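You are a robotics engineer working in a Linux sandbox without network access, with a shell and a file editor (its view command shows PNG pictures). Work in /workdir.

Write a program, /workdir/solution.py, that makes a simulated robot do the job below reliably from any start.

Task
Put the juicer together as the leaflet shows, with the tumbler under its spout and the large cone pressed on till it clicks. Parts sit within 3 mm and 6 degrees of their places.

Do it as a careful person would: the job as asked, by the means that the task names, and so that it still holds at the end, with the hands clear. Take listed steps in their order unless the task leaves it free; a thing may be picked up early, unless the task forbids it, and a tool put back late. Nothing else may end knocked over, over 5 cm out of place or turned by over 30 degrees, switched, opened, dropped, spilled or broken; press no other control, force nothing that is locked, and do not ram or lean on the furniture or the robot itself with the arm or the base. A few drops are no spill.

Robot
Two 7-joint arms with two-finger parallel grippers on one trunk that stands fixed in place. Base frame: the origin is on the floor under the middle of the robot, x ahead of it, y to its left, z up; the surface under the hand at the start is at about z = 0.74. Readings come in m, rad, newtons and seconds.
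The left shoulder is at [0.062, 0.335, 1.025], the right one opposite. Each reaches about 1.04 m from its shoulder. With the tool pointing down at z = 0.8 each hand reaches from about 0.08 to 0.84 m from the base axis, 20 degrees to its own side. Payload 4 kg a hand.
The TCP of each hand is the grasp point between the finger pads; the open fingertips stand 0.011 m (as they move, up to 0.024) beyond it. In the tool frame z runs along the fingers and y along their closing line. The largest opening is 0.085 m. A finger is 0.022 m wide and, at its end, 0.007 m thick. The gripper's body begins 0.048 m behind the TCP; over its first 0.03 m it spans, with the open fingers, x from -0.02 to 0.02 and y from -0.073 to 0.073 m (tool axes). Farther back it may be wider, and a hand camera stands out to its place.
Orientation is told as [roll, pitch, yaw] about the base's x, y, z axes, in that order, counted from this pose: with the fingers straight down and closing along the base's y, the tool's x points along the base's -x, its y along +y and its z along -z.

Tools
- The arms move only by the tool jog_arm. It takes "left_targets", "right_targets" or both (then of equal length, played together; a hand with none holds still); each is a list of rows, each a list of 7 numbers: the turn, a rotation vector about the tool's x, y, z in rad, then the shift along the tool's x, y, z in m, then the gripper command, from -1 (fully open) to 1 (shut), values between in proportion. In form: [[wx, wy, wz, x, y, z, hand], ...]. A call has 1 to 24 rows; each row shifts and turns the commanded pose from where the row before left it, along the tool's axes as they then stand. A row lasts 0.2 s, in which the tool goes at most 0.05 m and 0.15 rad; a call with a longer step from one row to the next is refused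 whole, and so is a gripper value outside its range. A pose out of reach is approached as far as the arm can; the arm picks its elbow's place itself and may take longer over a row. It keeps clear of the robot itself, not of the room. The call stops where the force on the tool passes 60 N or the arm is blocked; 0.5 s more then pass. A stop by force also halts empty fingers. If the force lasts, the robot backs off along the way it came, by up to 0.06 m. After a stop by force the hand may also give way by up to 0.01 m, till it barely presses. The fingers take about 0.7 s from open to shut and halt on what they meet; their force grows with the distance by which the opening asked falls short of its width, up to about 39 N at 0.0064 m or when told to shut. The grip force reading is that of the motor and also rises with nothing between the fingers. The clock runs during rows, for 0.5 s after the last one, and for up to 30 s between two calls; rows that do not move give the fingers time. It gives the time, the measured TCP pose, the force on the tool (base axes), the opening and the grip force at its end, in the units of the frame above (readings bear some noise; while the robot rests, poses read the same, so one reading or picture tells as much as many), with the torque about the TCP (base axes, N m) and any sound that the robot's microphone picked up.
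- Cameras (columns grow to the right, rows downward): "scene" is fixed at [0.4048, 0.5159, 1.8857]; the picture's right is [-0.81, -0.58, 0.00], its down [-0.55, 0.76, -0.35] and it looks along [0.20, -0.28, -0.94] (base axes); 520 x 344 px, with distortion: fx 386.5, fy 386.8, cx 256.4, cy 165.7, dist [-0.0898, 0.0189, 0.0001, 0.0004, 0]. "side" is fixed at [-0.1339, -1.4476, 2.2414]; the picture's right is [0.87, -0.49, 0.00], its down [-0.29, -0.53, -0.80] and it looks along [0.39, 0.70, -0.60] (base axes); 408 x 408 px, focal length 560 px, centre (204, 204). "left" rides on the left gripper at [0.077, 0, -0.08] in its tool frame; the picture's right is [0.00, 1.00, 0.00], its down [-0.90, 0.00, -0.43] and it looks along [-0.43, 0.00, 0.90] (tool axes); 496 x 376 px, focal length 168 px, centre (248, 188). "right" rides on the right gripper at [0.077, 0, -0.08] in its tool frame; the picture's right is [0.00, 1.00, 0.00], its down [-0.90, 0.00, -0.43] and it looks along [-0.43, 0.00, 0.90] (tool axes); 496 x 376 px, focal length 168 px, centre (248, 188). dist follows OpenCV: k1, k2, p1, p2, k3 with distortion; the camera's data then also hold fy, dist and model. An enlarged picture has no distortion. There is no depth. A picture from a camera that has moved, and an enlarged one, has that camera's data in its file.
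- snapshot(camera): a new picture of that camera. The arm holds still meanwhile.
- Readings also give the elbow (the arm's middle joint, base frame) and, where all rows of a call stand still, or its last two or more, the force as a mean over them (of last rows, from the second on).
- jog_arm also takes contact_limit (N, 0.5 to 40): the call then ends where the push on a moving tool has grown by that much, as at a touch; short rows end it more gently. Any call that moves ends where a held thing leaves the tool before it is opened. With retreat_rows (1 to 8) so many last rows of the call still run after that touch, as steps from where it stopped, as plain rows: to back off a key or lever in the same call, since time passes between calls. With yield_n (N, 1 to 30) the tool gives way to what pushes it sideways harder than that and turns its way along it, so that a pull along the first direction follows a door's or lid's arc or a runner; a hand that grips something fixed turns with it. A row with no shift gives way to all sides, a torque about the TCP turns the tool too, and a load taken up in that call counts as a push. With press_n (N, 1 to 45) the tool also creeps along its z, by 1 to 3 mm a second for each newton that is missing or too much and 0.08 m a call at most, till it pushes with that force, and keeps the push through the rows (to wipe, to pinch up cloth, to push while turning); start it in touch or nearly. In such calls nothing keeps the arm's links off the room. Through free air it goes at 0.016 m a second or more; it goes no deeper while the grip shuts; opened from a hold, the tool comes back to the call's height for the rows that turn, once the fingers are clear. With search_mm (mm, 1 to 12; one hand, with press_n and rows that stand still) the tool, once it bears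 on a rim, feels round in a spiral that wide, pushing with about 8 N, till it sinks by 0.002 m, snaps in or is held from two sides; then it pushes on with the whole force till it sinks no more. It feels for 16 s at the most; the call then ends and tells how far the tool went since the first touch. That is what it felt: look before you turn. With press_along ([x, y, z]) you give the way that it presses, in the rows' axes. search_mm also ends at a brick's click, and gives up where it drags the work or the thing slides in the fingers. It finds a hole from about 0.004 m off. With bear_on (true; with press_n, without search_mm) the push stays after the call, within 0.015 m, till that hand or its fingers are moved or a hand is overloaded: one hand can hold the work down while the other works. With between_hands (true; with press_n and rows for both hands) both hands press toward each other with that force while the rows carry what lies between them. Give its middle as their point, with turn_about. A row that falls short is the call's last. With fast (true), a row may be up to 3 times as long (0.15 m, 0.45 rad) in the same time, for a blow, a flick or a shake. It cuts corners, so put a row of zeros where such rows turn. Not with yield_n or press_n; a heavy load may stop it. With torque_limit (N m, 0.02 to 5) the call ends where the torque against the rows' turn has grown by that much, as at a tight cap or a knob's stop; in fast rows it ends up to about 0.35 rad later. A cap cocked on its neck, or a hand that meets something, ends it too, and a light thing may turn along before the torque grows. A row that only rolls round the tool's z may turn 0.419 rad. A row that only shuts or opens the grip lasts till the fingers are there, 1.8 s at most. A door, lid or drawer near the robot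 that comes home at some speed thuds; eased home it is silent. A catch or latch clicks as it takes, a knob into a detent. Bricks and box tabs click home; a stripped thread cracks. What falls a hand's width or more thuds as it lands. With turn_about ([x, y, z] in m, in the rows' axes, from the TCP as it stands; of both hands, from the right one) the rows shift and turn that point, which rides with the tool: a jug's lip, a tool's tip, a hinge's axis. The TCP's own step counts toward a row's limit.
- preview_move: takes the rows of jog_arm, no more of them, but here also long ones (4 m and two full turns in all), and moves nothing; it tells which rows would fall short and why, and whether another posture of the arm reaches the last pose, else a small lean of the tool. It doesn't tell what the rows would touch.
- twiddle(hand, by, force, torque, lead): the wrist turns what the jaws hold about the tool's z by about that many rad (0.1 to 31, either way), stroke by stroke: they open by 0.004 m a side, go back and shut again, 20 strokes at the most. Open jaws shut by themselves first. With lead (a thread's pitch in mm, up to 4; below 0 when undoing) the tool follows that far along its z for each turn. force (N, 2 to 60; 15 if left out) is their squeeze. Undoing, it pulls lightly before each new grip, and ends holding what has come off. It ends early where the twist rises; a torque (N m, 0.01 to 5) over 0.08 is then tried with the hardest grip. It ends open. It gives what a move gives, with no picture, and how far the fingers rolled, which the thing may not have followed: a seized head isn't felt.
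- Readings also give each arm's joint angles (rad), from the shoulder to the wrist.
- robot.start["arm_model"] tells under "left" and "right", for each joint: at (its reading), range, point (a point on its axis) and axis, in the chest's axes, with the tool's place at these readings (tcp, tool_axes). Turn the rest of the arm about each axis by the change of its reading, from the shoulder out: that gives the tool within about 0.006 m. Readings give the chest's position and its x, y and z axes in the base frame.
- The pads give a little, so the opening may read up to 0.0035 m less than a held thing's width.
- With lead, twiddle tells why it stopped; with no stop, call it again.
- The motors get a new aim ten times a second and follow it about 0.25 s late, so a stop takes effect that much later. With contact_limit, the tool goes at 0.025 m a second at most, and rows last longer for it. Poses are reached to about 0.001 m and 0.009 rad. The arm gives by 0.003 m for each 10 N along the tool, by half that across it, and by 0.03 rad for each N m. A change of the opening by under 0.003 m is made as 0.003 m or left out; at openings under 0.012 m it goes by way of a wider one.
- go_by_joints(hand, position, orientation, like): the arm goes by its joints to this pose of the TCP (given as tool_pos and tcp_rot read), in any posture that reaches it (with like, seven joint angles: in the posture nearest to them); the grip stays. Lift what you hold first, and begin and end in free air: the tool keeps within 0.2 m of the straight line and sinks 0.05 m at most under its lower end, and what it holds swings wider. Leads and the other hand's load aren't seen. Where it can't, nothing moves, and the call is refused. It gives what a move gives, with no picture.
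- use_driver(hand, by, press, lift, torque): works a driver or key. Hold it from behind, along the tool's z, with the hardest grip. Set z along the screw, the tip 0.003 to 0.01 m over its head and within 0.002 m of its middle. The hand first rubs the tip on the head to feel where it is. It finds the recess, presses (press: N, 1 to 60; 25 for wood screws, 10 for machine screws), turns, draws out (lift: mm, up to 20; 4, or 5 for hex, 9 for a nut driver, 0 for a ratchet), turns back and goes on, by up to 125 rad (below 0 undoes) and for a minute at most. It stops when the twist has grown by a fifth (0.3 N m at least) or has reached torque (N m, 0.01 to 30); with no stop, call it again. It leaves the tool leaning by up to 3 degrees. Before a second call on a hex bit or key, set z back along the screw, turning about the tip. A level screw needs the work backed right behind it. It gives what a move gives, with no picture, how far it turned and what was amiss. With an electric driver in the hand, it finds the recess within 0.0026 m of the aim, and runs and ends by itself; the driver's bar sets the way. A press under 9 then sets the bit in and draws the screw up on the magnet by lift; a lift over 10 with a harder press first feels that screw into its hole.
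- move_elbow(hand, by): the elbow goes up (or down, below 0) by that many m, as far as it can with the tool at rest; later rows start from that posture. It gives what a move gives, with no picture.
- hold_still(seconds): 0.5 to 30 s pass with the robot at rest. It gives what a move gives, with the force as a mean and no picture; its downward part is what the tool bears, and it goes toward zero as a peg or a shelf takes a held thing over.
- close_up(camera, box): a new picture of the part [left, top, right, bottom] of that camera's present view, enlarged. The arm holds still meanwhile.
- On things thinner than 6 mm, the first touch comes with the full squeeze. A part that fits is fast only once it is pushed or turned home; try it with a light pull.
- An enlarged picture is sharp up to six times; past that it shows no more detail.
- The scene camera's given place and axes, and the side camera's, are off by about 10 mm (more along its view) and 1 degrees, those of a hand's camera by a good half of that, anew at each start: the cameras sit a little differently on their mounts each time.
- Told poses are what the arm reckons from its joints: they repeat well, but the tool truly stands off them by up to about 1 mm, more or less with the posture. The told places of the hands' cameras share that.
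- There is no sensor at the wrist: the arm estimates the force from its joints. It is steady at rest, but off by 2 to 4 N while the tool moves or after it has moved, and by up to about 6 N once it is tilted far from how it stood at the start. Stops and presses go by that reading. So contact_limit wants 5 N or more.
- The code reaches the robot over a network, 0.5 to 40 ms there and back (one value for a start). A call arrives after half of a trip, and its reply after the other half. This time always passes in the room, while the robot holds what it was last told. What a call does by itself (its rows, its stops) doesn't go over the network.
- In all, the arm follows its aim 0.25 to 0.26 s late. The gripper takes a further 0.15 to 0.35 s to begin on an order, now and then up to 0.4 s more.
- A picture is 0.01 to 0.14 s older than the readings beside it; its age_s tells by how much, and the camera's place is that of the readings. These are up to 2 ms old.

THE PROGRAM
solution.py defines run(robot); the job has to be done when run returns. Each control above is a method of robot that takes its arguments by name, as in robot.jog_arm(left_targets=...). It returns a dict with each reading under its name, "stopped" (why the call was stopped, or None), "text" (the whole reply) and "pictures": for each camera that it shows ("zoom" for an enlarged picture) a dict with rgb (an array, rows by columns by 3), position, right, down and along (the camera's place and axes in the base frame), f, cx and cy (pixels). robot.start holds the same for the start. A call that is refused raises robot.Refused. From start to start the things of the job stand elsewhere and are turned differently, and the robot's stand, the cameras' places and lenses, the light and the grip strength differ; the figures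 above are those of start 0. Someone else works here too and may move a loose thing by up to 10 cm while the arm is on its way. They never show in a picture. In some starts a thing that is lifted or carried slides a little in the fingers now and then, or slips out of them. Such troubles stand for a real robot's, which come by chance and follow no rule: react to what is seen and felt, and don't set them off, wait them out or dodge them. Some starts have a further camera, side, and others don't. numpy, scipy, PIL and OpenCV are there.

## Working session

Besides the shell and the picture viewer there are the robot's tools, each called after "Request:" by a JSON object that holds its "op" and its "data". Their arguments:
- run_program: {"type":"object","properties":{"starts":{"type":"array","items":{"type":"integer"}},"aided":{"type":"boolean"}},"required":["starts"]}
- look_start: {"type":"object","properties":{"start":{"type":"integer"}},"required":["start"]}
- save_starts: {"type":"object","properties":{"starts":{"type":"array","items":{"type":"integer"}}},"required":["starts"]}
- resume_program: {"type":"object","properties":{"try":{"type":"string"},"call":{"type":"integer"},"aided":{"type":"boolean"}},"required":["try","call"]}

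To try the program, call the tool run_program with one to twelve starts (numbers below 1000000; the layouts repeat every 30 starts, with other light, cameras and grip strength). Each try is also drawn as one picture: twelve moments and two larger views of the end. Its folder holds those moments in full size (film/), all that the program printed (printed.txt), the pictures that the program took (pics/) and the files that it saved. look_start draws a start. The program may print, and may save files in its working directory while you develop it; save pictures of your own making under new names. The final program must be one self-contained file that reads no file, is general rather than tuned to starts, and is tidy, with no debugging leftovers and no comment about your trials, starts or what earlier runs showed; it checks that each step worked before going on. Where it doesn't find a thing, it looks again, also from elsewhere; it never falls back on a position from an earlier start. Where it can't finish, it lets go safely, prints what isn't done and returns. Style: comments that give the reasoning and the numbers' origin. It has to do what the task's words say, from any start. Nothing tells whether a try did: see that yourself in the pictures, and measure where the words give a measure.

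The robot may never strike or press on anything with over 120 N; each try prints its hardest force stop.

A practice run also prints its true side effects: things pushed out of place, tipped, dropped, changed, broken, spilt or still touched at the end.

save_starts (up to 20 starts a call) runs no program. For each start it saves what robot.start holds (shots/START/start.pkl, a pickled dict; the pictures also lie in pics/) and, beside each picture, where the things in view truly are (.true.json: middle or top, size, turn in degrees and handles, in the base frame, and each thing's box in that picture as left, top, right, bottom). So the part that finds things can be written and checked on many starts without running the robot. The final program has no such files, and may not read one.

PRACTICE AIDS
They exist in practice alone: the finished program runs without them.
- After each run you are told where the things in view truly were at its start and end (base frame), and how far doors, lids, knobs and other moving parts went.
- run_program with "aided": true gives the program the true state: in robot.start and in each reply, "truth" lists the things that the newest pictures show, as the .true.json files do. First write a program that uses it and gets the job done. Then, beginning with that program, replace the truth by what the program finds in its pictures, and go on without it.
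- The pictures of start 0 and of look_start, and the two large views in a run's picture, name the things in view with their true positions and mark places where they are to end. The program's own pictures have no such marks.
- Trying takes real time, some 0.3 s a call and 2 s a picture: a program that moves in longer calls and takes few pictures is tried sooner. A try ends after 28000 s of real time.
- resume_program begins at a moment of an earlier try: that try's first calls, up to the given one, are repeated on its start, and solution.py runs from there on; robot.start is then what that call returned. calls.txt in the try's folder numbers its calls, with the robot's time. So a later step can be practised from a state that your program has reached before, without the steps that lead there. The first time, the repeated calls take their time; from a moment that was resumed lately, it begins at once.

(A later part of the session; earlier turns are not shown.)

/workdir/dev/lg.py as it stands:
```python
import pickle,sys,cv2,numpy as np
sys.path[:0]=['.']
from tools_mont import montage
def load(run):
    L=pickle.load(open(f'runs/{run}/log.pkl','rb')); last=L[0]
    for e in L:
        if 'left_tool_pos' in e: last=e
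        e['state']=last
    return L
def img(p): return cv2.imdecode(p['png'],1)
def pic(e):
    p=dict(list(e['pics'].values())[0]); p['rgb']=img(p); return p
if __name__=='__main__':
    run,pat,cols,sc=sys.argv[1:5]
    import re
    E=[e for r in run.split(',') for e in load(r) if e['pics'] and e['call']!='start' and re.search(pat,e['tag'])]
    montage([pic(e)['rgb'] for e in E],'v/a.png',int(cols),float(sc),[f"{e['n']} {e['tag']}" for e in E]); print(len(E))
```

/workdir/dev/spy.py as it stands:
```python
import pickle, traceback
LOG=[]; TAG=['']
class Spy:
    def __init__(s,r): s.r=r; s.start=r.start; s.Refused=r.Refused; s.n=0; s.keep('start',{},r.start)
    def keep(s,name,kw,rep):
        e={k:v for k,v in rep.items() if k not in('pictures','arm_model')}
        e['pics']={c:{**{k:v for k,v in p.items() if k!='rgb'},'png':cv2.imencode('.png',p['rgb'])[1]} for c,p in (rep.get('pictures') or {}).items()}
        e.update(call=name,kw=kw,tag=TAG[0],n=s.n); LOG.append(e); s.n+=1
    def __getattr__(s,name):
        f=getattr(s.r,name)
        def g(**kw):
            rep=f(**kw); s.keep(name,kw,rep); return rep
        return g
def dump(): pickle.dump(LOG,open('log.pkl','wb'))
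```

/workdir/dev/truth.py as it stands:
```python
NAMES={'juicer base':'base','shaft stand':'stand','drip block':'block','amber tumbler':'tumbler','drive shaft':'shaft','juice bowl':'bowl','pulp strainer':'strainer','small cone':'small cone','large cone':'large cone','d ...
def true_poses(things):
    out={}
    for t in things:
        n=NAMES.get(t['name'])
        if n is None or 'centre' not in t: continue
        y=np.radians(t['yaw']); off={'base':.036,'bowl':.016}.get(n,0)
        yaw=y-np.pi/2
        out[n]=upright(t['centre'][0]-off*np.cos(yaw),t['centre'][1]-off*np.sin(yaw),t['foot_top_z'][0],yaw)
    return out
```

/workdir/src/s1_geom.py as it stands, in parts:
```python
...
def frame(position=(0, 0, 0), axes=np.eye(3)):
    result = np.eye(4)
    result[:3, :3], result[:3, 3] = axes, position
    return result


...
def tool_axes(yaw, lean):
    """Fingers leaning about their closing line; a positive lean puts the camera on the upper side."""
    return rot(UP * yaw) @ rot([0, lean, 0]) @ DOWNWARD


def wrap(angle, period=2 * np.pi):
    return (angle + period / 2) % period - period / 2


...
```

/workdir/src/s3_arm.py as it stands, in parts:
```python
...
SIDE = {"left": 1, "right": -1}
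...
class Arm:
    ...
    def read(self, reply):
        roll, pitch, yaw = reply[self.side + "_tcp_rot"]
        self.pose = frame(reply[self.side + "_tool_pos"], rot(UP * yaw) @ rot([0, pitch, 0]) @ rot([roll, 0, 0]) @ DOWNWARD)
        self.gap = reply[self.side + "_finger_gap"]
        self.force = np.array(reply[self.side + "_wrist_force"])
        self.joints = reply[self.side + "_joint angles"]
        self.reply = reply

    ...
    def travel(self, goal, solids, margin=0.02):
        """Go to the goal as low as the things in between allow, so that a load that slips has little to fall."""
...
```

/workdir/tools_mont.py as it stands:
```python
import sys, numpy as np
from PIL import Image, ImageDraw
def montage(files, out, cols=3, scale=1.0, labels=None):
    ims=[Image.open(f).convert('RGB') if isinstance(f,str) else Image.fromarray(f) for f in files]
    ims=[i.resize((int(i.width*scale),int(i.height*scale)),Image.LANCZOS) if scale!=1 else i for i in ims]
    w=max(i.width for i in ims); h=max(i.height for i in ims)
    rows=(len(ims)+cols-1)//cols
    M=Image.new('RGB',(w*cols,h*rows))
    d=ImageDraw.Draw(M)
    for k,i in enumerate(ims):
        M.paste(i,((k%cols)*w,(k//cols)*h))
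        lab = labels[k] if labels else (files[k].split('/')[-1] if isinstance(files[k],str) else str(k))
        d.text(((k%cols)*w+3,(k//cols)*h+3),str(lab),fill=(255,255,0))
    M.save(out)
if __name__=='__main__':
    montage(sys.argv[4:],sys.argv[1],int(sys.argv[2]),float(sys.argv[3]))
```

Request:
{"op": "run_program", "data": {"starts": [0,3,6,8,9,10], "aided": true}}

```text
start 0: the program ran to its end; ended at 144 s after 101 calls; force stops 0; side effects: none; picture: runs/008_start0/film.png
truly, at the start (base frame, m): juicer base middle [0.512, 0.249, 0.8], turned -129.0 degrees; drip block middle [0.554, 0.512, 0.748], turned 106.0 degrees; amber tumbler middle [0.511, 0.037, 0.774], turned 72.0 degrees; drive shaft middle [0.703, -0.175, 0.777], turned -106.0 degrees; juice bowl middle [0.771, 0.332, 0.764], turned -113.0 degrees; pulp strainer middle [0.922, -0.063, 0.76], turned 162.0 degrees; small cone middle [0.734, 0.052, 0.764], turned -164.0 degrees; dust cover middle [0.761, 0.569, 0.78], turned 136.0 degrees; large cone middle [0.623, 0.053, 0.771], turned 48.0 degrees; shaft stand middle [0.703, -0.175, 0.749], turned -106.0 degrees
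truly, at the end (base frame, m): juicer base middle [0.512, 0.249, 0.8], turned -129.0 degrees; drip block middle [0.454, 0.295, 0.762], turned -129.0 degrees; amber tumbler middle [0.455, 0.295, 0.804], turned 95.0 degrees; drive shaft middle [0.576, 0.231, 0.851], turned 28.0 degrees; juice bowl middle [0.771, 0.332, 0.764], turned -113.0 degrees; pulp strainer middle [0.922, -0.063, 0.76], turned 162.0 degrees; small cone middle [0.734, 0.052, 0.764], turned -164.0 degrees; dust cover middle [0.761, 0.569, 0.78], turned 136.0 degrees; large cone middle [0.624, 0.059, 0.771], turned 46.0 degrees; shaft stand middle [0.636, -0.01, 0.749], turned -110.0 degrees
== block left lean -5
  settle [ 0.4 -0.3  0.2] [-0.   0.2 -0.7]
  at grip None [ 0.3 -0.1 -0.7] roll model/real -0.05 -0.093 elbow [0.3669, 0.4402, 1.291]
  gap 0.054
  at hover [0.9 0.3 0.8] roll model/real 2.39 1.843 elbow [0.28, 0.2442, 1.3729] [0.3 0.1 0.3]
   TRUE block [1.092e+02 1.000e-01 2.900e+01] yaw 0 tilt 2 [0.769, 0.787]
  down stopped in row 11 (left hand): the force on the tool changed by as much as was asked; the commanded pose now lies on the row's line, as far along as the tool got [-0.2  0.   2.7] [ 0.4  0.3 -0.1]
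   TRUE block [110.    0.8  14. ] yaw 0 tilt 1 [0.754, 0.772]
   TRUE block [110.7  -0.   14. ] yaw 0 tilt 0 [0.754, 0.77]
   TRUE base [0. 0. 0.] yaw 0 tilt 0 [0.74, 0.86]
== tumbler left lean 0
  settle [ 0.9  0.5 -0.5] [ 0.1 -0.7  0. ]
  at grip None [-0.6  0.3  0.6] roll model/real -0.25 -0.262 elbow [0.3162, 0.173, 1.3191]
  gap 0.0532
  at hover [-0.3 -0.1  0.5] roll model/real -0.34 -0.438 elbow [0.2551, 0.303, 1.3969] [-0.3 -0.2 -1.2]
   TRUE tumbler [110.    0.8  41. ] yaw -136 tilt 0 [0.781, 0.85]
  down stopped in row 10 (left hand): the force on the tool changed by as much as was asked; the commanded pose now lies on the row's line, as far along as the tool got [ 0.2 -0.2  0.8] [0.8 1.1 1.6]
   TRUE tumbler [1.092e+02 1.000e-01 3.000e+01] yaw -136 tilt 0 [0.77, 0.838]
   TRUE tumbler [1.092e+02 1.000e-01 3.000e+01] yaw -136 tilt 0 [0.77, 0.838]
   TRUE base [0. 0. 0.] yaw 0 tilt 0 [0.74, 0.86]
== shaft right lean 20
  settle [ 0.7 -0.5  1.2] [0.2 0.  0.4]
  at grip None [ 0.3 -0.8 -0.4] roll model/real -0.87 -0.782 elbow [0.365, -0.217, 1.2922]
  gap 0.012
  TROUBLE the right arm did not arrive: stopped in row 5 (right hand): the held thing left the tool; the commanded pose is now the measured one
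   TRUE shaft [-25.1 -26.3 102. ] yaw 157 tilt 90 [0.842, 0.86]
  lost at [536.3 224.9 929.8]

start 3: the program ran to its end; ended at 212 s after 149 calls; force stops 0; side effects: none; picture: runs/008_start3/film.png
truly, at the start (base frame, m): juicer base middle [0.637, 0.072, 0.8], turned -84.0 degrees; drip block middle [0.412, 0.211, 0.748], turned -5.0 degrees; amber tumbler middle [0.522, 0.183, 0.774], turned -80.0 degrees; drive shaft middle [0.491, -0.056, 0.777], turned -85.0 degrees; juice bowl middle [0.686, 0.285, 0.764], turned -109.0 degrees; pulp strainer middle [0.802, -0.114, 0.76], turned -113.0 degrees; small cone middle [0.407, 0.315, 0.764], turned 86.0 degrees; dust cover middle [0.683, 0.463, 0.78], turned -92.0 degrees; large cone middle [0.645, -0.248, 0.771], turned 86.0 degrees; shaft stand middle [0.491, -0.056, 0.749], turned -85.0 degrees
truly, at the end (base frame, m): juicer base middle [0.637, 0.072, 0.8], turned -84.0 degrees; drip block middle [0.564, 0.064, 0.762], turned -84.0 degrees; amber tumbler middle [0.563, 0.063, 0.804], turned -84.0 degrees; drive shaft middle [0.673, 0.076, 0.878], turned -84.0 degrees; juice bowl middle [0.659, 0.076, 0.876], turned -89.0 degrees; pulp strainer middle [0.768, -0.119, 0.76], turned -164.0 degrees; small cone middle [0.407, 0.315, 0.764], turned 86.0 degrees; dust cover middle [0.683, 0.463, 0.78], turned -92.0 degrees; large cone middle [0.645, -0.248, 0.771], turned 86.0 degrees; shaft stand middle [0.491, -0.056, 0.749], turned -85.0 degrees; napkin pack middle [1.02, -0.44, 0.785], turned -76.0 degrees
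1, 1.3009]
  gap 0.0515
  at hover [ 0.1 -0.3  0.1] roll model/real 0.34 0.791 elbow [0.397, 0.3019, 1.2752] [-0.4  2.  -0.4]
   TRUE tumbler [110.5   1.2  42. ] yaw 0 tilt 0 [0.782, 0.85]
  down stopped in row 10 (left hand): the force on the tool changed by as much as was asked; the commanded pose now lies on the row's line, as far along as the tool got [-0.5 -0.4  0.1] [-1.2  0.6  1.9]
   TRUE tumbler [110.5   1.2  30. ] yaw 0 tilt 0 [0.77, 0.838]
   TRUE tumbler [110.5   1.2  30. ] yaw 0 tilt 0 [0.77, 0.838]
   TRUE base [0. 0. 0.] yaw 0 tilt 0 [0.74, 0.86]
== shaft left lean 10
  settle [-0.2  0.6 -0.4] [ 0.5 -0.2 -0.5]
  at grip None [-0.2  0.5 -1.1] roll model/real -0.29 0.424 elbow [0.3981, 0.253, 1.263]
  gap 0.012
  at hover [-0.2  0.6 -0.1] roll model/real -0.62 -0.188 elbow [0.416, 0.3419, 1.249] [ 0.6 -0.3 -0.3]
   TRUE shaft [  1.8  -0.4 130. ] yaw 0 tilt 0 [0.87, 0.937]
  down stopped in row 18 (left hand): the force on the tool changed by as much as was asked; the commanded pose now lies on the row's line, as far along as the tool got [1.1 0.  1.3] [ 0.5 -0.4  0.7]
   TRUE shaft [ -0.2  -0.2 105. ] yaw 0 tilt 0 [0.845, 0.911]
   TRUE shaft [ -0.2  -0.2 105. ] yaw 0 tilt 0 [0.845, 0.911]
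   TRUE base [0. 0. 0.] yaw 0 tilt 0 [0.74, 0.86]
== bowl left lean 10
  settle [-2.5 -0.1 -1. ] [-0.1 -0.6 -0.1]
  at grip None [-0.5 -0.6 -0. ] roll model/real -0.93 -0.319 elbow [0.417, 0.479, 1.1897]
  gap 0.0317
  at hover [-0.3 -0.4 -0.4] roll model/real -0.03 0.318 elbow [0.394, 0.3129, 1.2809] [-1.7 -0.5 -2.3]
   TRUE bowl [  0.9   0.8 182. ] yaw -3 tilt 0 [0.922, 0.971]
  down stopped in row 15 (left hand): the force on the tool changed by as much as was asked; the commanded pose now lies on the row's line, as far along as the tool got [1.5 0.  7.9] [ 0.1 -0.9 -2.6]
   TRUE bowl [ -1.    1.4 106. ] yaw -8 tilt 4 [0.846, 0.91]
  search [1.8 1.2 4.8] [ 0.7 -1.5  6.5] None
   TRUE bowl [ -2.2  -0.3 103. ] yaw -5 tilt 5 [0.843, 0.909]
   TRUE bowl [ -2.2  -0.3 103. ] yaw -5 tilt 5 [0.843, 0.909]
   TRUE base [0. 0. 0.] yaw 0 tilt 0 [0.74, 0.86]
== strainer right lean 20
  settle [ 0.9 -1.1  0.7] [-0.1 -0.2  0.1]
  at grip None [-0.7 -0.8  0.2] roll model/real -0.53 -0.476 elbow [0.4139, -0.2301, 1.229]
  gap 0.0039
  TROUBLE the right arm did not arrive: stopped in row 6 (right hand): the held thing left the tool; the commanded pose is now the measured one
   TRUE strainer [-74.3 203.6   0. ] yaw -80 tilt 0 [0.74, 0.78]
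  lost at [ 765.4 -134.6  889.1]

start 6: the program ran to its end; ended at 61 s after 41 calls; force stops 0; side effects: none; picture: runs/008_start6/film.png
truly, at the start (base frame, m): juicer base middle [0.718, 0.098, 0.8], turned -84.0 degrees; drip block middle [0.536, 0.134, 0.748], turned -159.0 degrees; amber tumbler middle [0.567, -0.281, 0.774], turned -25.0 degrees; drive shaft middle [0.625, -0.165, 0.777], turned -75.0 degrees; juice bowl middle [0.752, 0.301, 0.764], turned -107.0 degrees; pulp strainer middle [0.864, -0.1, 0.76], turned -59.0 degrees; small cone middle [0.535, 0.253, 0.764], turned -129.0 degrees; dust cover middle [0.509, 0.445, 0.78], turned -168.0 degrees; large cone middle [0.681, -0.045, 0.771], turned 12.0 degrees; shaft stand middle [0.625, -0.165, 0.749], turned -75.0 degrees
truly, at the end (base frame, m): juicer base middle [0.758, 0.067, 0.8], turned -84.0 degrees; drip block middle [0.562, 0.127, 0.767], turned 145.0 degrees; amber tumbler middle [0.567, -0.281, 0.774], turned -25.0 degrees; drive shaft middle [0.625, -0.165, 0.777], turned -75.0 degrees; juice bowl middle [0.752, 0.301, 0.764], turned -107.0 degrees; pulp strainer middle [0.864, -0.1, 0.76], turned -59.0 degrees; small cone middle [0.535, 0.253, 0.764], turned -129.0 degrees; dust cover middle [0.509, 0.445, 0.78], turned -168.0 degrees; large cone middle [0.681, -0.045, 0.771], turned 12.0 degrees; shaft stand middle [0.625, -0.165, 0.749], turned -75.0 degrees; leaflet middle [1.01, 0.31, 0.873], turned -81.0 degrees
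== block right lean 15
  settle [-0.3  1.6 -0.6] [ 0.1  0.2 -0.3]
  at grip None [ 0.1  0.2 -0.6] roll model/real 1.44 1.087 elbow [0.411, -0.18, 1.2019]
  gap 0.054
  TROUBLE the right arm did not arrive: stopped in row 18 (right hand): the held thing left the tool; the commanded pose is now the measured one
   TRUE block [188.1 -45.1   0. ] yaw -131 tilt 90 [0.74, 0.794]
  lost at [642.4  89.7 879.7]

start 8: the program ran to its end; ended at 408 s after 279 calls; force stops 0; side effects: none; picture: runs/008_start8/film.png
truly, at the start (base frame, m): juicer base middle [0.683, 0.139, 0.8], turned -88.0 degrees; drip block middle [0.433, 0.408, 0.748], turned 3.0 degrees; amber tumbler middle [0.536, -0.212, 0.774], turned 105.0 degrees; drive shaft middle [0.587, -0.027, 0.777], turned -88.0 degrees; juice bowl middle [0.701, 0.325, 0.764], turned -111.0 degrees; pulp strainer middle [0.786, -0.123, 0.76], turned 57.0 degrees; small cone middle [0.452, 0.164, 0.764], turned -18.0 degrees; dust cover middle [0.686, 0.549, 0.78], turned 173.0 degrees; large cone middle [0.73, -0.334, 0.771], turned 122.0 degrees; shaft stand middle [0.587, -0.027, 0.749], turned -88.0 degrees
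truly, at the end (base frame, m): juicer base middle [0.683, 0.139, 0.8], turned -88.0 degrees; drip block middle [0.609, 0.136, 0.762], turned -88.0 degrees; amber tumbler middle [0.609, 0.137, 0.804], turned 138.0 degrees; drive shaft middle [0.719, 0.141, 0.878], turned -87.0 degrees; juice bowl middle [0.703, 0.14, 0.869], turned -86.0 degrees; pulp strainer middle [0.718, 0.141, 0.89], turned 63.0 degrees; small cone middle [0.719, 0.14, 0.9], turned -86.0 degrees; dust cover middle [0.718, 0.14, 0.936], turned 137.0 degrees; large cone middle [0.719, 0.14, 0.907], turned -162.0 degrees
was asked; the commanded pose now lies on the row's line, as far along as the tool got [-0.4  0.3  0.4] [-2.8 -0.1  0.4]
   TRUE small cone [ -0.    0.3 136. ] yaw 0 tilt 1 [0.876, 0.924]
   TRUE small cone [  1.   -0.8 136. ] yaw -2 tilt 0 [0.876, 0.924]
   TRUE base [0. 0. 0.] yaw 0 tilt 0 [0.74, 0.86]
== large cone right lean 30
  settle [-0.9 -1.6 -1.7] [-0.4  0.1 -0.3]
  at grip None [ 0.1  0.2 -1.2] roll model/real -1.61 -1.089 elbow [0.3871, -0.1848, 1.247]
  gap 0.058
  at hover [-0.   0.3  1.3] roll model/real -0.11 -0.19 elbow [0.3511, -0.152, 1.2709] [-0.5  0.4 -0.2]
   TRUE large cone [ -0.   -0.7 198. ] yaw -75 tilt 0 [0.938, 1.0]
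  down stopped in row 11 (right hand): the force on the tool changed by as much as was asked; the commanded pose now lies on the row's line, as far along as the tool got [-0.3  0.4 -1.3] [-1.3  1.5  1.5]
   TRUE large cone [  1.   -0.8 137. ] yaw -75 tilt 1 [0.877, 0.94]
   TRUE large cone [  1.    0.2 138. ] yaw -75 tilt 0 [0.878, 0.94]
   TRUE base [0. 0. 0.] yaw 0 tilt 0 [0.74, 0.86]
  press with (np.float64(0.7405622933719238), 'left', 11, np.float64(0.17453292519943295))
   press [ 1.2 -1.2 -1.3] [-1.6 -0.5  6.8] None None
   press [-0.3  0.  -1.3] [-1.9 -1.   7.7] None None
   press [ 0.6  0.  -1.4] [-0.5 -0.4  8.3] None None
   press [-0.4  0.  -1.6] [-0.7 -0.3 12.3] None None
   press [ 0.9  0.  -1.4] [-1.6 -0.4 12.2] None None
   press [ 0.3 -0.1 -1.6] [-1.  -0.2 14.5] None None
   press [ 0.1 -0.1 -1.7] [-1.5 -0.5 18. ] None None
   press [ 0.6  0.2 -1.7] [-1.4  0.4 19.2] None None
   press [ 0.2  0.  -1.8] [-2.2 -0.3 20.2] None None
   press [-0.2 -0.1 -2.5] [-1.3 -1.  21.3] snap None
   TRUE large cone [ -0.    0.3 136. ] yaw -74 tilt 0 [0.876, 0.938]
   TRUE base [0. 0. 0.] yaw 0 tilt 0 [0.74, 0.86]
== cover left lean 20
  settle [-0.1 -0.5  1.2] [-0.4  0.3 -0.5]
  at grip None [-0.1  0.9 -0.2] roll model/real -0.33 -0.337 elbow [0.3429, 0.4501, 1.312]
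  gap 0.0241
  at hover [ 0.3 -0.7  1.7] roll model/real -0.26 -0.22 elbow [0.322, 0.2848, 1.351] [-1.1 -1.9 -0.1]
   TRUE cover [  0.    1.3 211. ] yaw -135 tilt 0 [0.951, 1.032]
  down stopped in row 9 (left hand): the force on the tool changed by as much as was asked; the commanded pose now lies on the row's line, as far along as the tool got [-0.6  0.   0.2] [-1.9 -1.   0. ]
   TRUE cover [  1.    0.2 156. ] yaw -135 tilt 0 [0.896, 0.976]
   TRUE cover [  1.    0.2 156. ] yaw -135 tilt 0 [0.896, 0.976]
   TRUE base [0. 0. 0.] yaw 0 tilt 0 [0.74, 0.86]

start 9: the program ran to its end; ended at 132 s after 83 calls; force stops 0; side effects: none; picture: runs/008_start9/film.png
truly, at the start (base frame, m): juicer base middle [0.609, 0.11, 0.8], turned -92.0 degrees; drip block middle [0.47, 0.245, 0.748], turned -57.0 degrees; amber tumbler middle [0.784, 0.133, 0.774], turned 26.0 degrees; drive shaft middle [0.63, -0.077, 0.777], turned -85.0 degrees; juice bowl middle [0.694, 0.297, 0.764], turned -114.0 degrees; pulp strainer middle [0.773, -0.132, 0.76], turned -82.0 degrees; small cone middle [0.442, 0.388, 0.764], turned 31.0 degrees; dust cover middle [0.631, 0.538, 0.78], turned -178.0 degrees; large cone middle [0.459, -0.145, 0.771], turned -73.0 degrees; shaft stand middle [0.63, -0.077, 0.749], turned -85.0 degrees
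truly, at the end (base frame, m): juicer base middle [0.609, 0.11, 0.8], turned -92.0 degrees; drip block middle [0.535, 0.113, 0.762], turned -92.0 degrees; amber tumbler middle [0.535, 0.112, 0.804], turned 59.0 degrees; drive shaft middle [0.63, -0.077, 0.777], turned -85.0 degrees; juice bowl middle [0.694, 0.297, 0.764], turned -114.0 degrees; pulp strainer middle [0.773, -0.132, 0.76], turned -82.0 degrees; small cone middle [0.442, 0.388, 0.764], turned 31.0 degrees; dust cover middle [0.631, 0.538, 0.78], turned -178.0 degrees; large cone middle [0.459, -0.145, 0.771], turned -73.0 degrees; shaft stand middle [0.63, -0.077, 0.749], turned -85.0 degrees; leaflet middle [0.941, 0.311, 0.873], turned -90.0 degrees
== block right lean 15
  settle [-1.1  1.3  0.5] [ 0.1 -0.2 -0. ]
  at grip None [-0.1  0.7 -0.6] roll model/real -0.53 -0.503 elbow [0.2587, -0.0241, 1.235]
  gap 0.054
  at hover [0.4 0.4 0.5] roll model/real -1.05 -0.892 elbow [0.2611, -0.0579, 1.275] [-0.8 -2.8  0. ]
   TRUE block [110.1  -0.4  31. ] yaw 0 tilt 1 [0.771, 0.788]
  down stopped in row 13 (right hand): the force on the tool changed by as much as was asked; the commanded pose now lies on the row's line, as far along as the tool got [ 0.5 -0.   0.1] [-2.7 -1.   0.5]
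   TRUE block [110.1  -0.4  14. ] yaw 0 tilt 0 [0.754, 0.77]
   TRUE block [110.1  -0.4  14. ] yaw 0 tilt 0 [0.754, 0.77]
   TRUE base [0. 0. 0.] yaw 0 tilt 0 [0.74, 0.86]
== tumbler left lean 20
  settle [-0.2 -2.  -2.7] [0.6 0.3 1.1]
  at grip None [ 0.2  0.6 -0.1] roll model/real 0.31 0.803 elbow [0.4621, 0.3649, 1.1448]
  gap 0.0537
  at hover [-0.2 -0.2  0.5] roll model/real 1.5 2.047 elbow [0.4, 0.346, 1.272] [-0.1  0.1  1. ]
   TRUE tumbler [110.1  -0.4  41. ] yaw 151 tilt 1 [0.781, 0.85]
  down stopped in row 10 (left hand): the force on the tool changed by as much as was asked; the commanded pose now lies on the row's line, as far along as the tool got [ 0.1 -0.1  1.5] [-0.2  0.4  2.5]
   TRUE tumbler [110.1  -0.4  30. ] yaw 151 tilt 0 [0.77, 0.838]
   TRUE tumbler [110.    0.6  30. ] yaw 151 tilt 0 [0.77, 0.838]
   TRUE base [0. 0. 0.] yaw 0 tilt 0 [0.74, 0.86]
== shaft left lean 10
Traceback (most recent call last):
  File "solution.py", line 472, in run
    try: job(robot)
         ~~~^^^^^^^
  File "solution.py", line 523, in job
    a.travel(backed(p.pose@pl.grasp,standoff(p)),solids_of(P.values()),.01)
    ~~~~~~~~^^^^^^^^^^^^^^^^^^^^^^^^^^^^^^^^^^^^^^^^^^^^^^^^^^^^^^^^^^^^^^^
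  File "solution.py", line 324, in travel
    raise Trouble(f"the {self.side} arm did not arrive: {stopped or 'out of reach'}")
<run_path>.Trouble: the left arm did not arrive: out of reach

start 10: the program ran to its end; ended at 394 s after 274 calls; force stops 0; side effects: none; picture: runs/008_start10/film.png
truly, at the start (base frame, m): juicer base middle [0.64, 0.121, 0.8], turned -94.0 degrees; drip block middle [0.395, 0.303, 0.748], turned -81.0 degrees; amber tumbler middle [0.719, -0.303, 0.774], turned -108.0 degrees; drive shaft middle [0.409, 0.006, 0.777], turned -132.0 degrees; juice bowl middle [0.688, 0.324, 0.764], turned -111.0 degrees; pulp strainer middle [0.723, -0.124, 0.76], turned 29.0 degrees; small cone middle [0.427, 0.393, 0.764], turned 131.0 degrees; dust cover middle [0.687, 0.56, 0.78], turned -93.0 degrees; large cone middle [0.407, -0.18, 0.771], turned 158.0 degrees; shaft stand middle [0.409, 0.006, 0.749], turned -132.0 degrees
truly, at the end (base frame, m): juicer base middle [0.64, 0.121, 0.8], turned -94.0 degrees; drip block middle [0.566, 0.127, 0.762], turned -94.0 degrees; amber tumbler middle [0.567, 0.126, 0.804], turned -64.0 degrees; drive shaft middle [0.676, 0.119, 0.878], turned -94.0 degrees; juice bowl middle [0.66, 0.119, 0.869], turned -93.0 degrees; pulp strainer middle [0.676, 0.118, 0.89], turned 40.0 degrees; small cone middle [0.676, 0.119, 0.9], turned 26.0 degrees; dust cover middle [0.676, 0.118, 0.936], turned -138.0 degrees; large cone middle [0.676, 0.119, 0.907], turned -167.0 degrees
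y as much as was asked; the commanded pose now lies on the row's line, as far along as the tool got [ 0.6  0.6 -0. ] [0.5 0.  0.8]
   TRUE small cone [ -1.   -1.6 136. ] yaw 120 tilt 0 [0.876, 0.924]
   TRUE small cone [-1.00e-01 -5.00e-01  1.36e+02] yaw 119 tilt 0 [0.876, 0.924]
   TRUE base [0. 0. 0.] yaw 0 tilt 0 [0.74, 0.86]
== large cone left lean 10
  settle [ 0.8 -0.1 -1.4] [ 0.5 -0.1 -0.3]
  at grip None [-0.2  0.7 -0.4] roll model/real -0.59 -0.272 elbow [0.3178, 0.103, 1.2679]
  gap 0.0577
  at hover [-0.3 -0.3  0.3] roll model/real -0.58 -0.457 elbow [0.3591, 0.2899, 1.3179] [1.  0.4 0.1]
   TRUE large cone [-1.00e-01  5.00e-01  1.96e+02] yaw -74 tilt 0 [0.936, 0.998]
  down stopped in row 11 (left hand): the force on the tool changed by as much as was asked; the commanded pose now lies on the row's line, as far along as the tool got [ 0.6 -0.2 -0.3] [-0.9  1.1  1.9]
   TRUE large cone [ -1.1   0.4 138. ] yaw -74 tilt 0 [0.878, 0.94]
   TRUE large cone [-1.00e-01 -5.00e-01  1.38e+02] yaw -74 tilt 0 [0.878, 0.94]
   TRUE base [0. 0. 0.] yaw 0 tilt 0 [0.74, 0.86]
  press with (np.float64(0.3425656046906382), 'left', 11, np.float64(0.17453292519943295))
   press [ 1.2 -0.2 -1.3] [ 1.3 -0.4  5. ] None None
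   press [-0.1 -0.3 -1.4] [0.5 0.6 8.1] None None
   press [ 0.4 -0.5 -1.6] [ 0.9 -0.4 10.1] None None
   press [ 0.6 -0.  -1.6] [ 0.7  0.2 11.2] None None
   press [-0.3 -0.1 -1.8] [ 1.1  0.3 13.7] None None
   press [ 0.4 -0.  -1.8] [ 1.2  0.6 14.9] None None
   press [ 0.2 -0.3 -1.9] [ 1.5  0.5 17.9] None None
   press [ 0.1  0.2 -2. ] [ 0.9  0.8 20.6] None None
   press [ 0.5 -0.2 -3. ] [ 0.6  1.3 22.5] snap None
   TRUE large cone [-1.00e-01 -5.00e-01  1.36e+02] yaw -73 tilt 0 [0.876, 0.938]
   TRUE base [0. 0. 0.] yaw 0 tilt 0 [0.74, 0.86]
== cover left lean 15
  settle [ 1.7 -0.2  1.3] [0.4 0.3 0.5]
  at grip None [-0.3  0.   0.9] roll model/real -0.2 -0.185 elbow [0.355, 0.458, 1.296]
  gap 0.0239
  at hover [-1. -1.  0.] roll model/real -0.3 -0.22 elbow [0.3179, 0.2871, 1.3539] [ 0.7  1.2 -2.4]
   TRUE cover [  0.8   1.5 209. ] yaw -44 tilt 0 [0.949, 1.03]
  down stopped in row 8 (left hand): the force on the tool changed by as much as was asked; the commanded pose now lies on the row's line, as far along as the tool got [ 0.1 -1.6  0.3] [0.7 0.5 0.8]
   TRUE cover [ -0.2   1.5 156. ] yaw -44 tilt 0 [0.896, 0.976]
   TRUE cover [-1.00e-01  5.00e-01  1.56e+02] yaw -44 tilt 0 [0.896, 0.976]
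   TRUE base [0. 0. 0.] yaw 0 tilt 0 [0.74, 0.86]
```

```bash
cd /workdir; python - <<'E'
import sys; sys.path[:0]=['dev']
from lg import *
for r,side in (('008_start0','right'),('008_start6','right'),('008_start3','right'),('008_start9','left')):
    L=load(r); print(r)
    for e in L[-9:]:
        if 't' in e: print('  ',e['n'],e['call'],len(e['kw'].get(side+'_targets',[])),e['t'],e[side+'_tool_pos'],e[side+'_tcp_rot'],e[side+'_finger_gap'],e[side+'_wrist_force'],e.get('heard'),(e['stopped'] or '')[:70],e[side+'_joint angles'] if r[-1]=='9' else '')
        else: print('  ',e['n'],e['call'],e['tag'],[(t['name'],t['centre'],t['tilt']) for t in e['truth'] if 'shaft' in t['name']] if r[-1]=='0' else '')
E=[e for r in ('008_start0','008_start6','008_start3') for e in load(r)[-12:] if e['pics']]
montage([pic(e)['rgb'] for e in E],'v/a.png',4,.8,[f"{e['n']} {e['tag']}" for e in E])
E
```

```text
008_start0
   93 jog_arm 6 131.6 [0.6998, -0.1748, 0.8008] [-0.009, 0.349, 2.855] 0.0341 [-1.0, -0.9, 0.9] None  
   94 jog_arm 1 132.9 [0.6996, -0.1749, 0.8018] [-0.009, 0.349, 2.855] 0.012 [-0.6, -0.8, 0.9] None  
   95 jog_arm 3 134.1 [0.6993, -0.1747, 0.821] [-0.007, 0.349, 2.855] 0.012 [-1.2, -0.6, -0.4] None  
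   96 close_up held shaft [('drive shaft', [0.703, -0.175, 0.778], 0), ('shaft stand', [0.703, -0.175, 0.749], 0)]
   97 jog_arm 24 139.4 [0.568, 0.1467, 0.915] [0.0, 0.353, -2.904] 0.012 [0.0, 0.2, -1.1] None  
   98 jog_arm 5 141.2 [0.5363, 0.2249, 0.9298] [-0.004, 0.351, -2.778] 0.0 [-0.5, 0.1, -0.5] None stopped in row 5 (right hand): the held thing left the tool; the comma 
   99 hold_still 0 143.7 [0.5363, 0.2249, 0.93] [-0.003, 0.351, -2.78] 0.0 [-0.5, -0.4, -0.5] None  
   100 snapshot lost [('drive shaft', [0.576, 0.231, 0.851], 90), ('shaft stand', [0.636, -0.01, 0.749], 0)]
   101 snapshot  [('drive shaft', [0.576, 0.231, 0.851], 90), ('shaft stand', [0.636, -0.01, 0.749], 0)]
008_start6
   33 jog_arm 1 48.9 [0.5385, 0.1279, 0.7882] [-0.002, 0.26, -1.204] 0.072 [-0.1, 0.4, 0.8] None  
   34 jog_arm 5 50.5 [0.5366, 0.1328, 0.7686] [-0.002, 0.26, -1.204] 0.072 [1.6, -0.7, 0.9] None  
   35 jog_arm 1 52.7 [0.5371, 0.1325, 0.7692] [0.004, 0.265, -1.204] 0.054 [-0.1, 1.3, 3.3] None  
   36 jog_arm 3 53.9 [0.5365, 0.1325, 0.789] [0.004, 0.263, -1.203] 0.054 [1.2, -0.7, -1.7] None  
   37 close_up held block 
   38 jog_arm 22 58.2 [0.6424, 0.0897, 0.8797] [-0.005, 0.262, -3.042] 0.0 [2.3, -0.8, 1.4] thud stopped in row 18 (right hand): the held thing left the tool; the comm 
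   39 hold_still 0 60.8 [0.6423, 0.0897, 0.8799] [-0.005, 0.262, -3.042] 0.0 [2.3, -0.9, 1.5] None  
   40 snapshot lost 
   41 snapshot  
008_start3
   141 jog_arm 1 204.0 [0.783, -0.1742, 0.8129] [0.004, 0.349, 3.004] 0.0221 [-0.1, -1.4, -1.5] None  
   142 jog_arm 6 205.7 [0.7891, -0.1758, 0.7942] [0.006, 0.349, 3.004] 0.0221 [-0.8, -0.9, -1.2] None  
   143 jog_arm 1 206.8 [0.7901, -0.175, 0.7945] [0.006, 0.349, 3.004] 0.0039 [-0.5, -0.9, -1.7] None  
   144 jog_arm 3 208.0 [0.789, -0.1755, 0.8144] [0.007, 0.349, 3.006] 0.0039 [0.1, -1.3, -3.0] None  
   145 close_up held strainer 
   146 jog_arm 18 209.6 [0.7654, -0.1346, 0.8891] [0.004, 0.351, 3.047] 0.0 [-0.1, -1.7, -1.0] None stopped in row 6 (right hand): the held thing left the tool; the comma 
   147 hold_still 0 212.1 [0.7654, -0.1345, 0.8891] [0.004, 0.351, 3.047] 0.0 [0.0, -1.7, -1.0] None  
   148 snapshot lost 
   149 snapshot  
008_start9
   75 jog_arm 3 118.6 [0.5327, 0.1119, 0.8489] [0.005, 0.349, -2.649] 0.0599 [1.0, 0.1, 0.3] None  [3.054, -0.955, 1.981, 1.78, 1.332, 1.251, -2.044]
   76 jog_arm 5 120.2 [0.5148, 0.1022, 0.9064] [0.005, 0.349, -2.649] 0.0599 [0.6, -0.5, -0.3] None  [3.047, -0.859, 1.897, 1.749, 1.216, 1.33, -1.993]
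   77 jog_arm 1 121.5 [0.5147, 0.1023, 0.9061] [0.005, 0.349, -2.649] 0.0848 [0.3, -0.8, -0.1] None  [3.047, -0.859, 1.899, 1.749, 1.216, 1.33, -1.993]
   78 close_up after tumbler 
   79 jog_arm 16 125.5 [0.3611, 0.5213, 1.0793] [0.004, 0.002, 1.896] 0.0848 [1.0, -2.0, 0.4] None  [1.766, -1.049, 0.951, 1.651, 0.916, 2.053, 0.635]
   80 jog_arm 1 126.2 [0.3613, 0.5211, 1.0792] [0.004, 0.0, 1.896] 0.0848 [1.0, -1.9, 0.3] None  [1.766, -1.049, 0.951, 1.651, 0.916, 2.053, 0.632]
   81 jog_arm 14 129.7 [0.6409, 0.1179, 0.9992] [0.005, 0.173, 2.054] 0.0848 [-1.6, -0.5, 0.4] None  [2.922, -1.012, 1.738, 1.042, 0.956, 1.552, 0.269]
   82 close_up base before shaft 
   83 jog_arm 7 131.6 [0.6318, 0.0366, 0.9417] [0.002, 0.178, 2.111] 0.0848 [0.6, 0.3, 0.5] None  [3.058, -1.175, 1.609, 1.086, 1.196, 1.543, 0.009]
```

View /workdir/v/a.png

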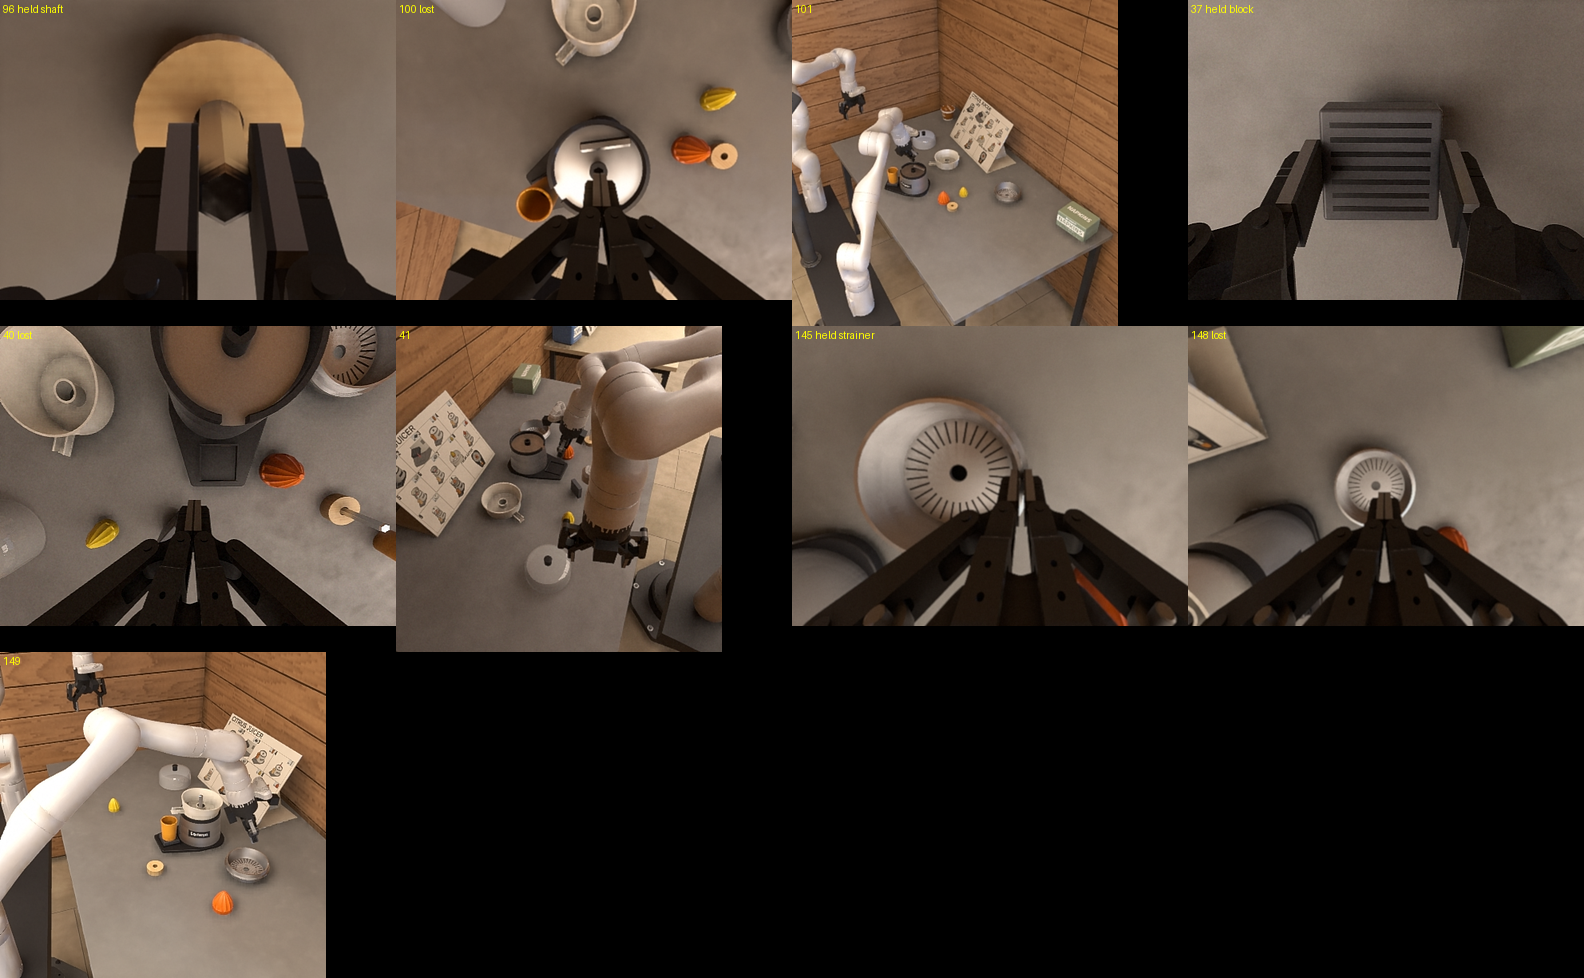

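```bash
cd /workdir; python - <<'E'
import sys; sys.path[:0]=['dev']
from lg import *
L=load('008_start9')
for e in L[:62]:
    if 't' in e and (e['call']!='jog_arm' or len(e['kw'].get('left_targets',[]))>4): print(e['n'],e['call'],e['left_tool_pos'],e['left_tcp_rot'],e['left_joint angles'],e['left_elbow'])
E
python dev/lg.py 008_start8,008_start10 'under|pressed|after (large|cover|small)' 6 0.64
```

```text
0 start [0.3899, 0.2442, 1.1256] [0.0, 0.0, 0.0] [2.267, -0.59, 1.265, 1.566, 0.569, 1.742, 2.192] [0.2149, 0.4991, 1.3779]
1 go_by_joints [0.4194, 0.3002, 1.1205] [-0.002, 0.002, 0.6] [1.131, 0.618, 1.897, 1.529, -0.599, 1.796, -3.058] [0.178, 0.111, 1.3639]
2 jog_arm [0.3869, 0.4232, 1.0962] [0.002, 0.003, -2.189] [0.806, 0.089, 1.204, 1.658, -0.084, 1.449, -0.546] [0.0971, 0.3051, 1.4429]
3 jog_arm [0.3603, 0.5199, 1.0779] [0.002, 0.003, 1.897] [0.279, 0.141, 0.991, 1.662, -0.122, 1.407, 1.972] [0.125, 0.3199, 1.4409]
5 jog_arm [0.5398, 0.4299, 1.0779] [0.002, 0.649, 3.138] [0.503, 0.037, 0.88, 1.941, -0.45, 0.609, 0.67] [0.082, 0.327, 1.445]
8 jog_arm [0.5005, 0.3898, 1.0784] [-0.002, 0.152, 3.14] [0.557, 0.272, 0.944, 1.55, -0.281, 1.293, 0.414] [0.1649, 0.2741, 1.4288]
10 jog_arm [0.5002, 0.1492, 1.0775] [-0.002, 0.15, 3.138] [1.018, 0.358, 0.862, 1.438, -0.244, 1.321, -0.162] [0.1462, 0.2051, 1.417]
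12 jog_arm [0.54, 0.1089, 1.0783] [0.001, 0.654, -3.142] [1.478, 0.25, 1.045, 1.796, 0.147, 0.641, -0.604] [0.0791, 0.2221, 1.4311]
15 jog_arm [0.36, 0.5196, 1.0774] [0.002, 0.003, 1.897] [1.457, -0.545, 1.436, 1.667, 0.536, 1.559, 1.196] [0.0469, 0.543, 1.3879]
54 jog_arm [0.5179, 0.1024, 0.9309] [0.0, 0.347, -2.656] [3.058, -0.78, 1.948, 1.702, 1.124, 1.307, -1.901] [0.3519, 0.34, 1.328]
56 jog_arm [0.7608, 0.134, 0.8602] [-0.003, 0.349, 3.07] [2.991, -1.197, 1.934, 1.084, 1.328, 1.206, -0.826] [0.447, 0.3741, 1.1841]
12
```

View /workdir/v/a.png

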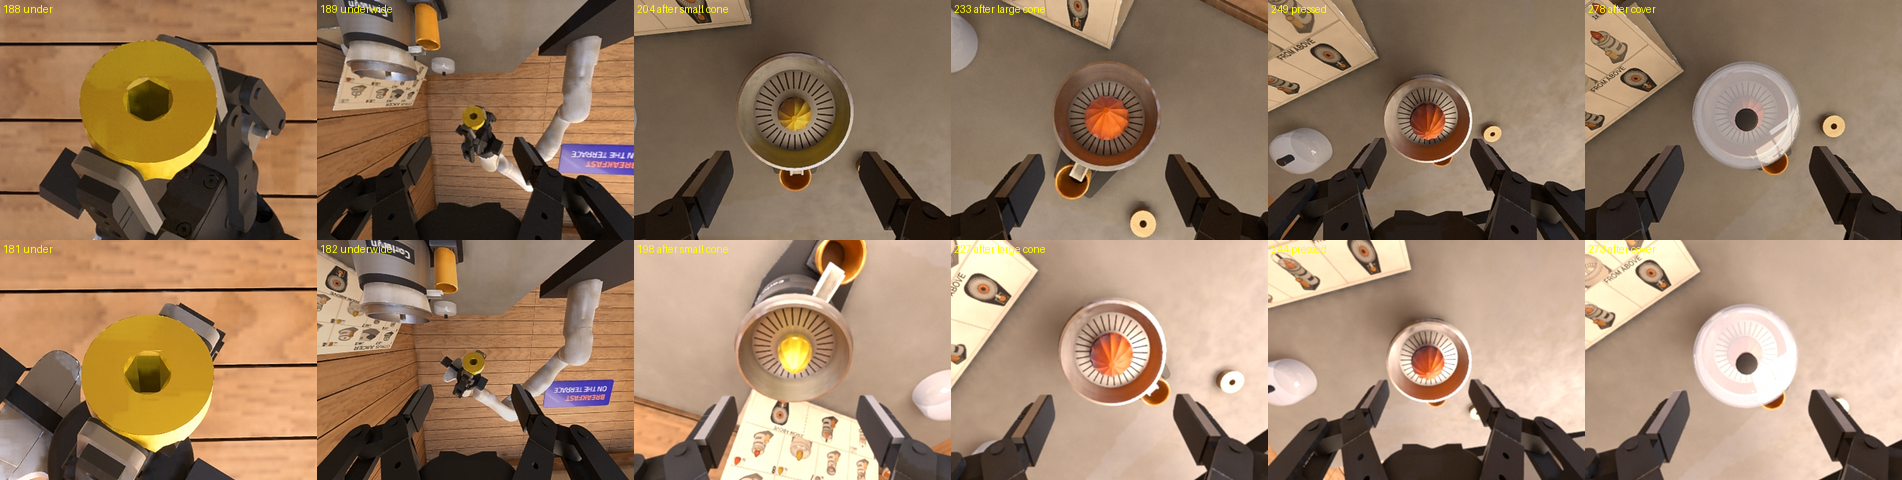

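```bash
cd /workdir; cat > dev/y2.py <<'E'
def run(robot):
    robot=Spy(robot)
    try: job(robot)
    except Exception: traceback.print_exc()
    dump()
def job(robot):
    A={s:Arm(robot,s) for s in SIDE}; none=np.zeros((0,5))
    def park(a):
        g=SIDE[a.side]; a.travel(frame((.48,.50*g,1.08),tool_axes(np.pi+.37*g,0)),none)
        if a.joints[1]<0.1 or abs(a.joints[2])>.9:
            print('normalise',a.side,a.joints)
            a.read(robot.go_by_joints(hand=a.side,position=[.48,.5*g,1.08],orientation=[0,0,float(wrap(np.pi+.37*g))],like=[-.37,.4,0,1.3,0,1.45,0])); a.aim=a.pose
            print('   ->',a.joints)
    for a in A.values(): park(a)
    for a in A.values():
        g=SIDE[a.side]
        for i,y in enumerate((.45,.22,0.0)):
            a.travel(frame((.58,y*g+.05,1.08),tool_axes(-g*np.pi/2,.2)),none)
            TAG[0]='survey'; robot.snapshot(camera=a.side)
            if i!=1: TAG[0]='fingers'; robot.close_up(camera=a.side,box=[110,170,386,376])
        q=a.joints; park(a)
    print(q,[a.joints for a in A.values()])
E
cat src/s1_geom.py src/s3_arm.py src/s4_plan.py dev/truth.py dev/spy.py dev/y2.py > solution.py
```

```text
(no output)
```

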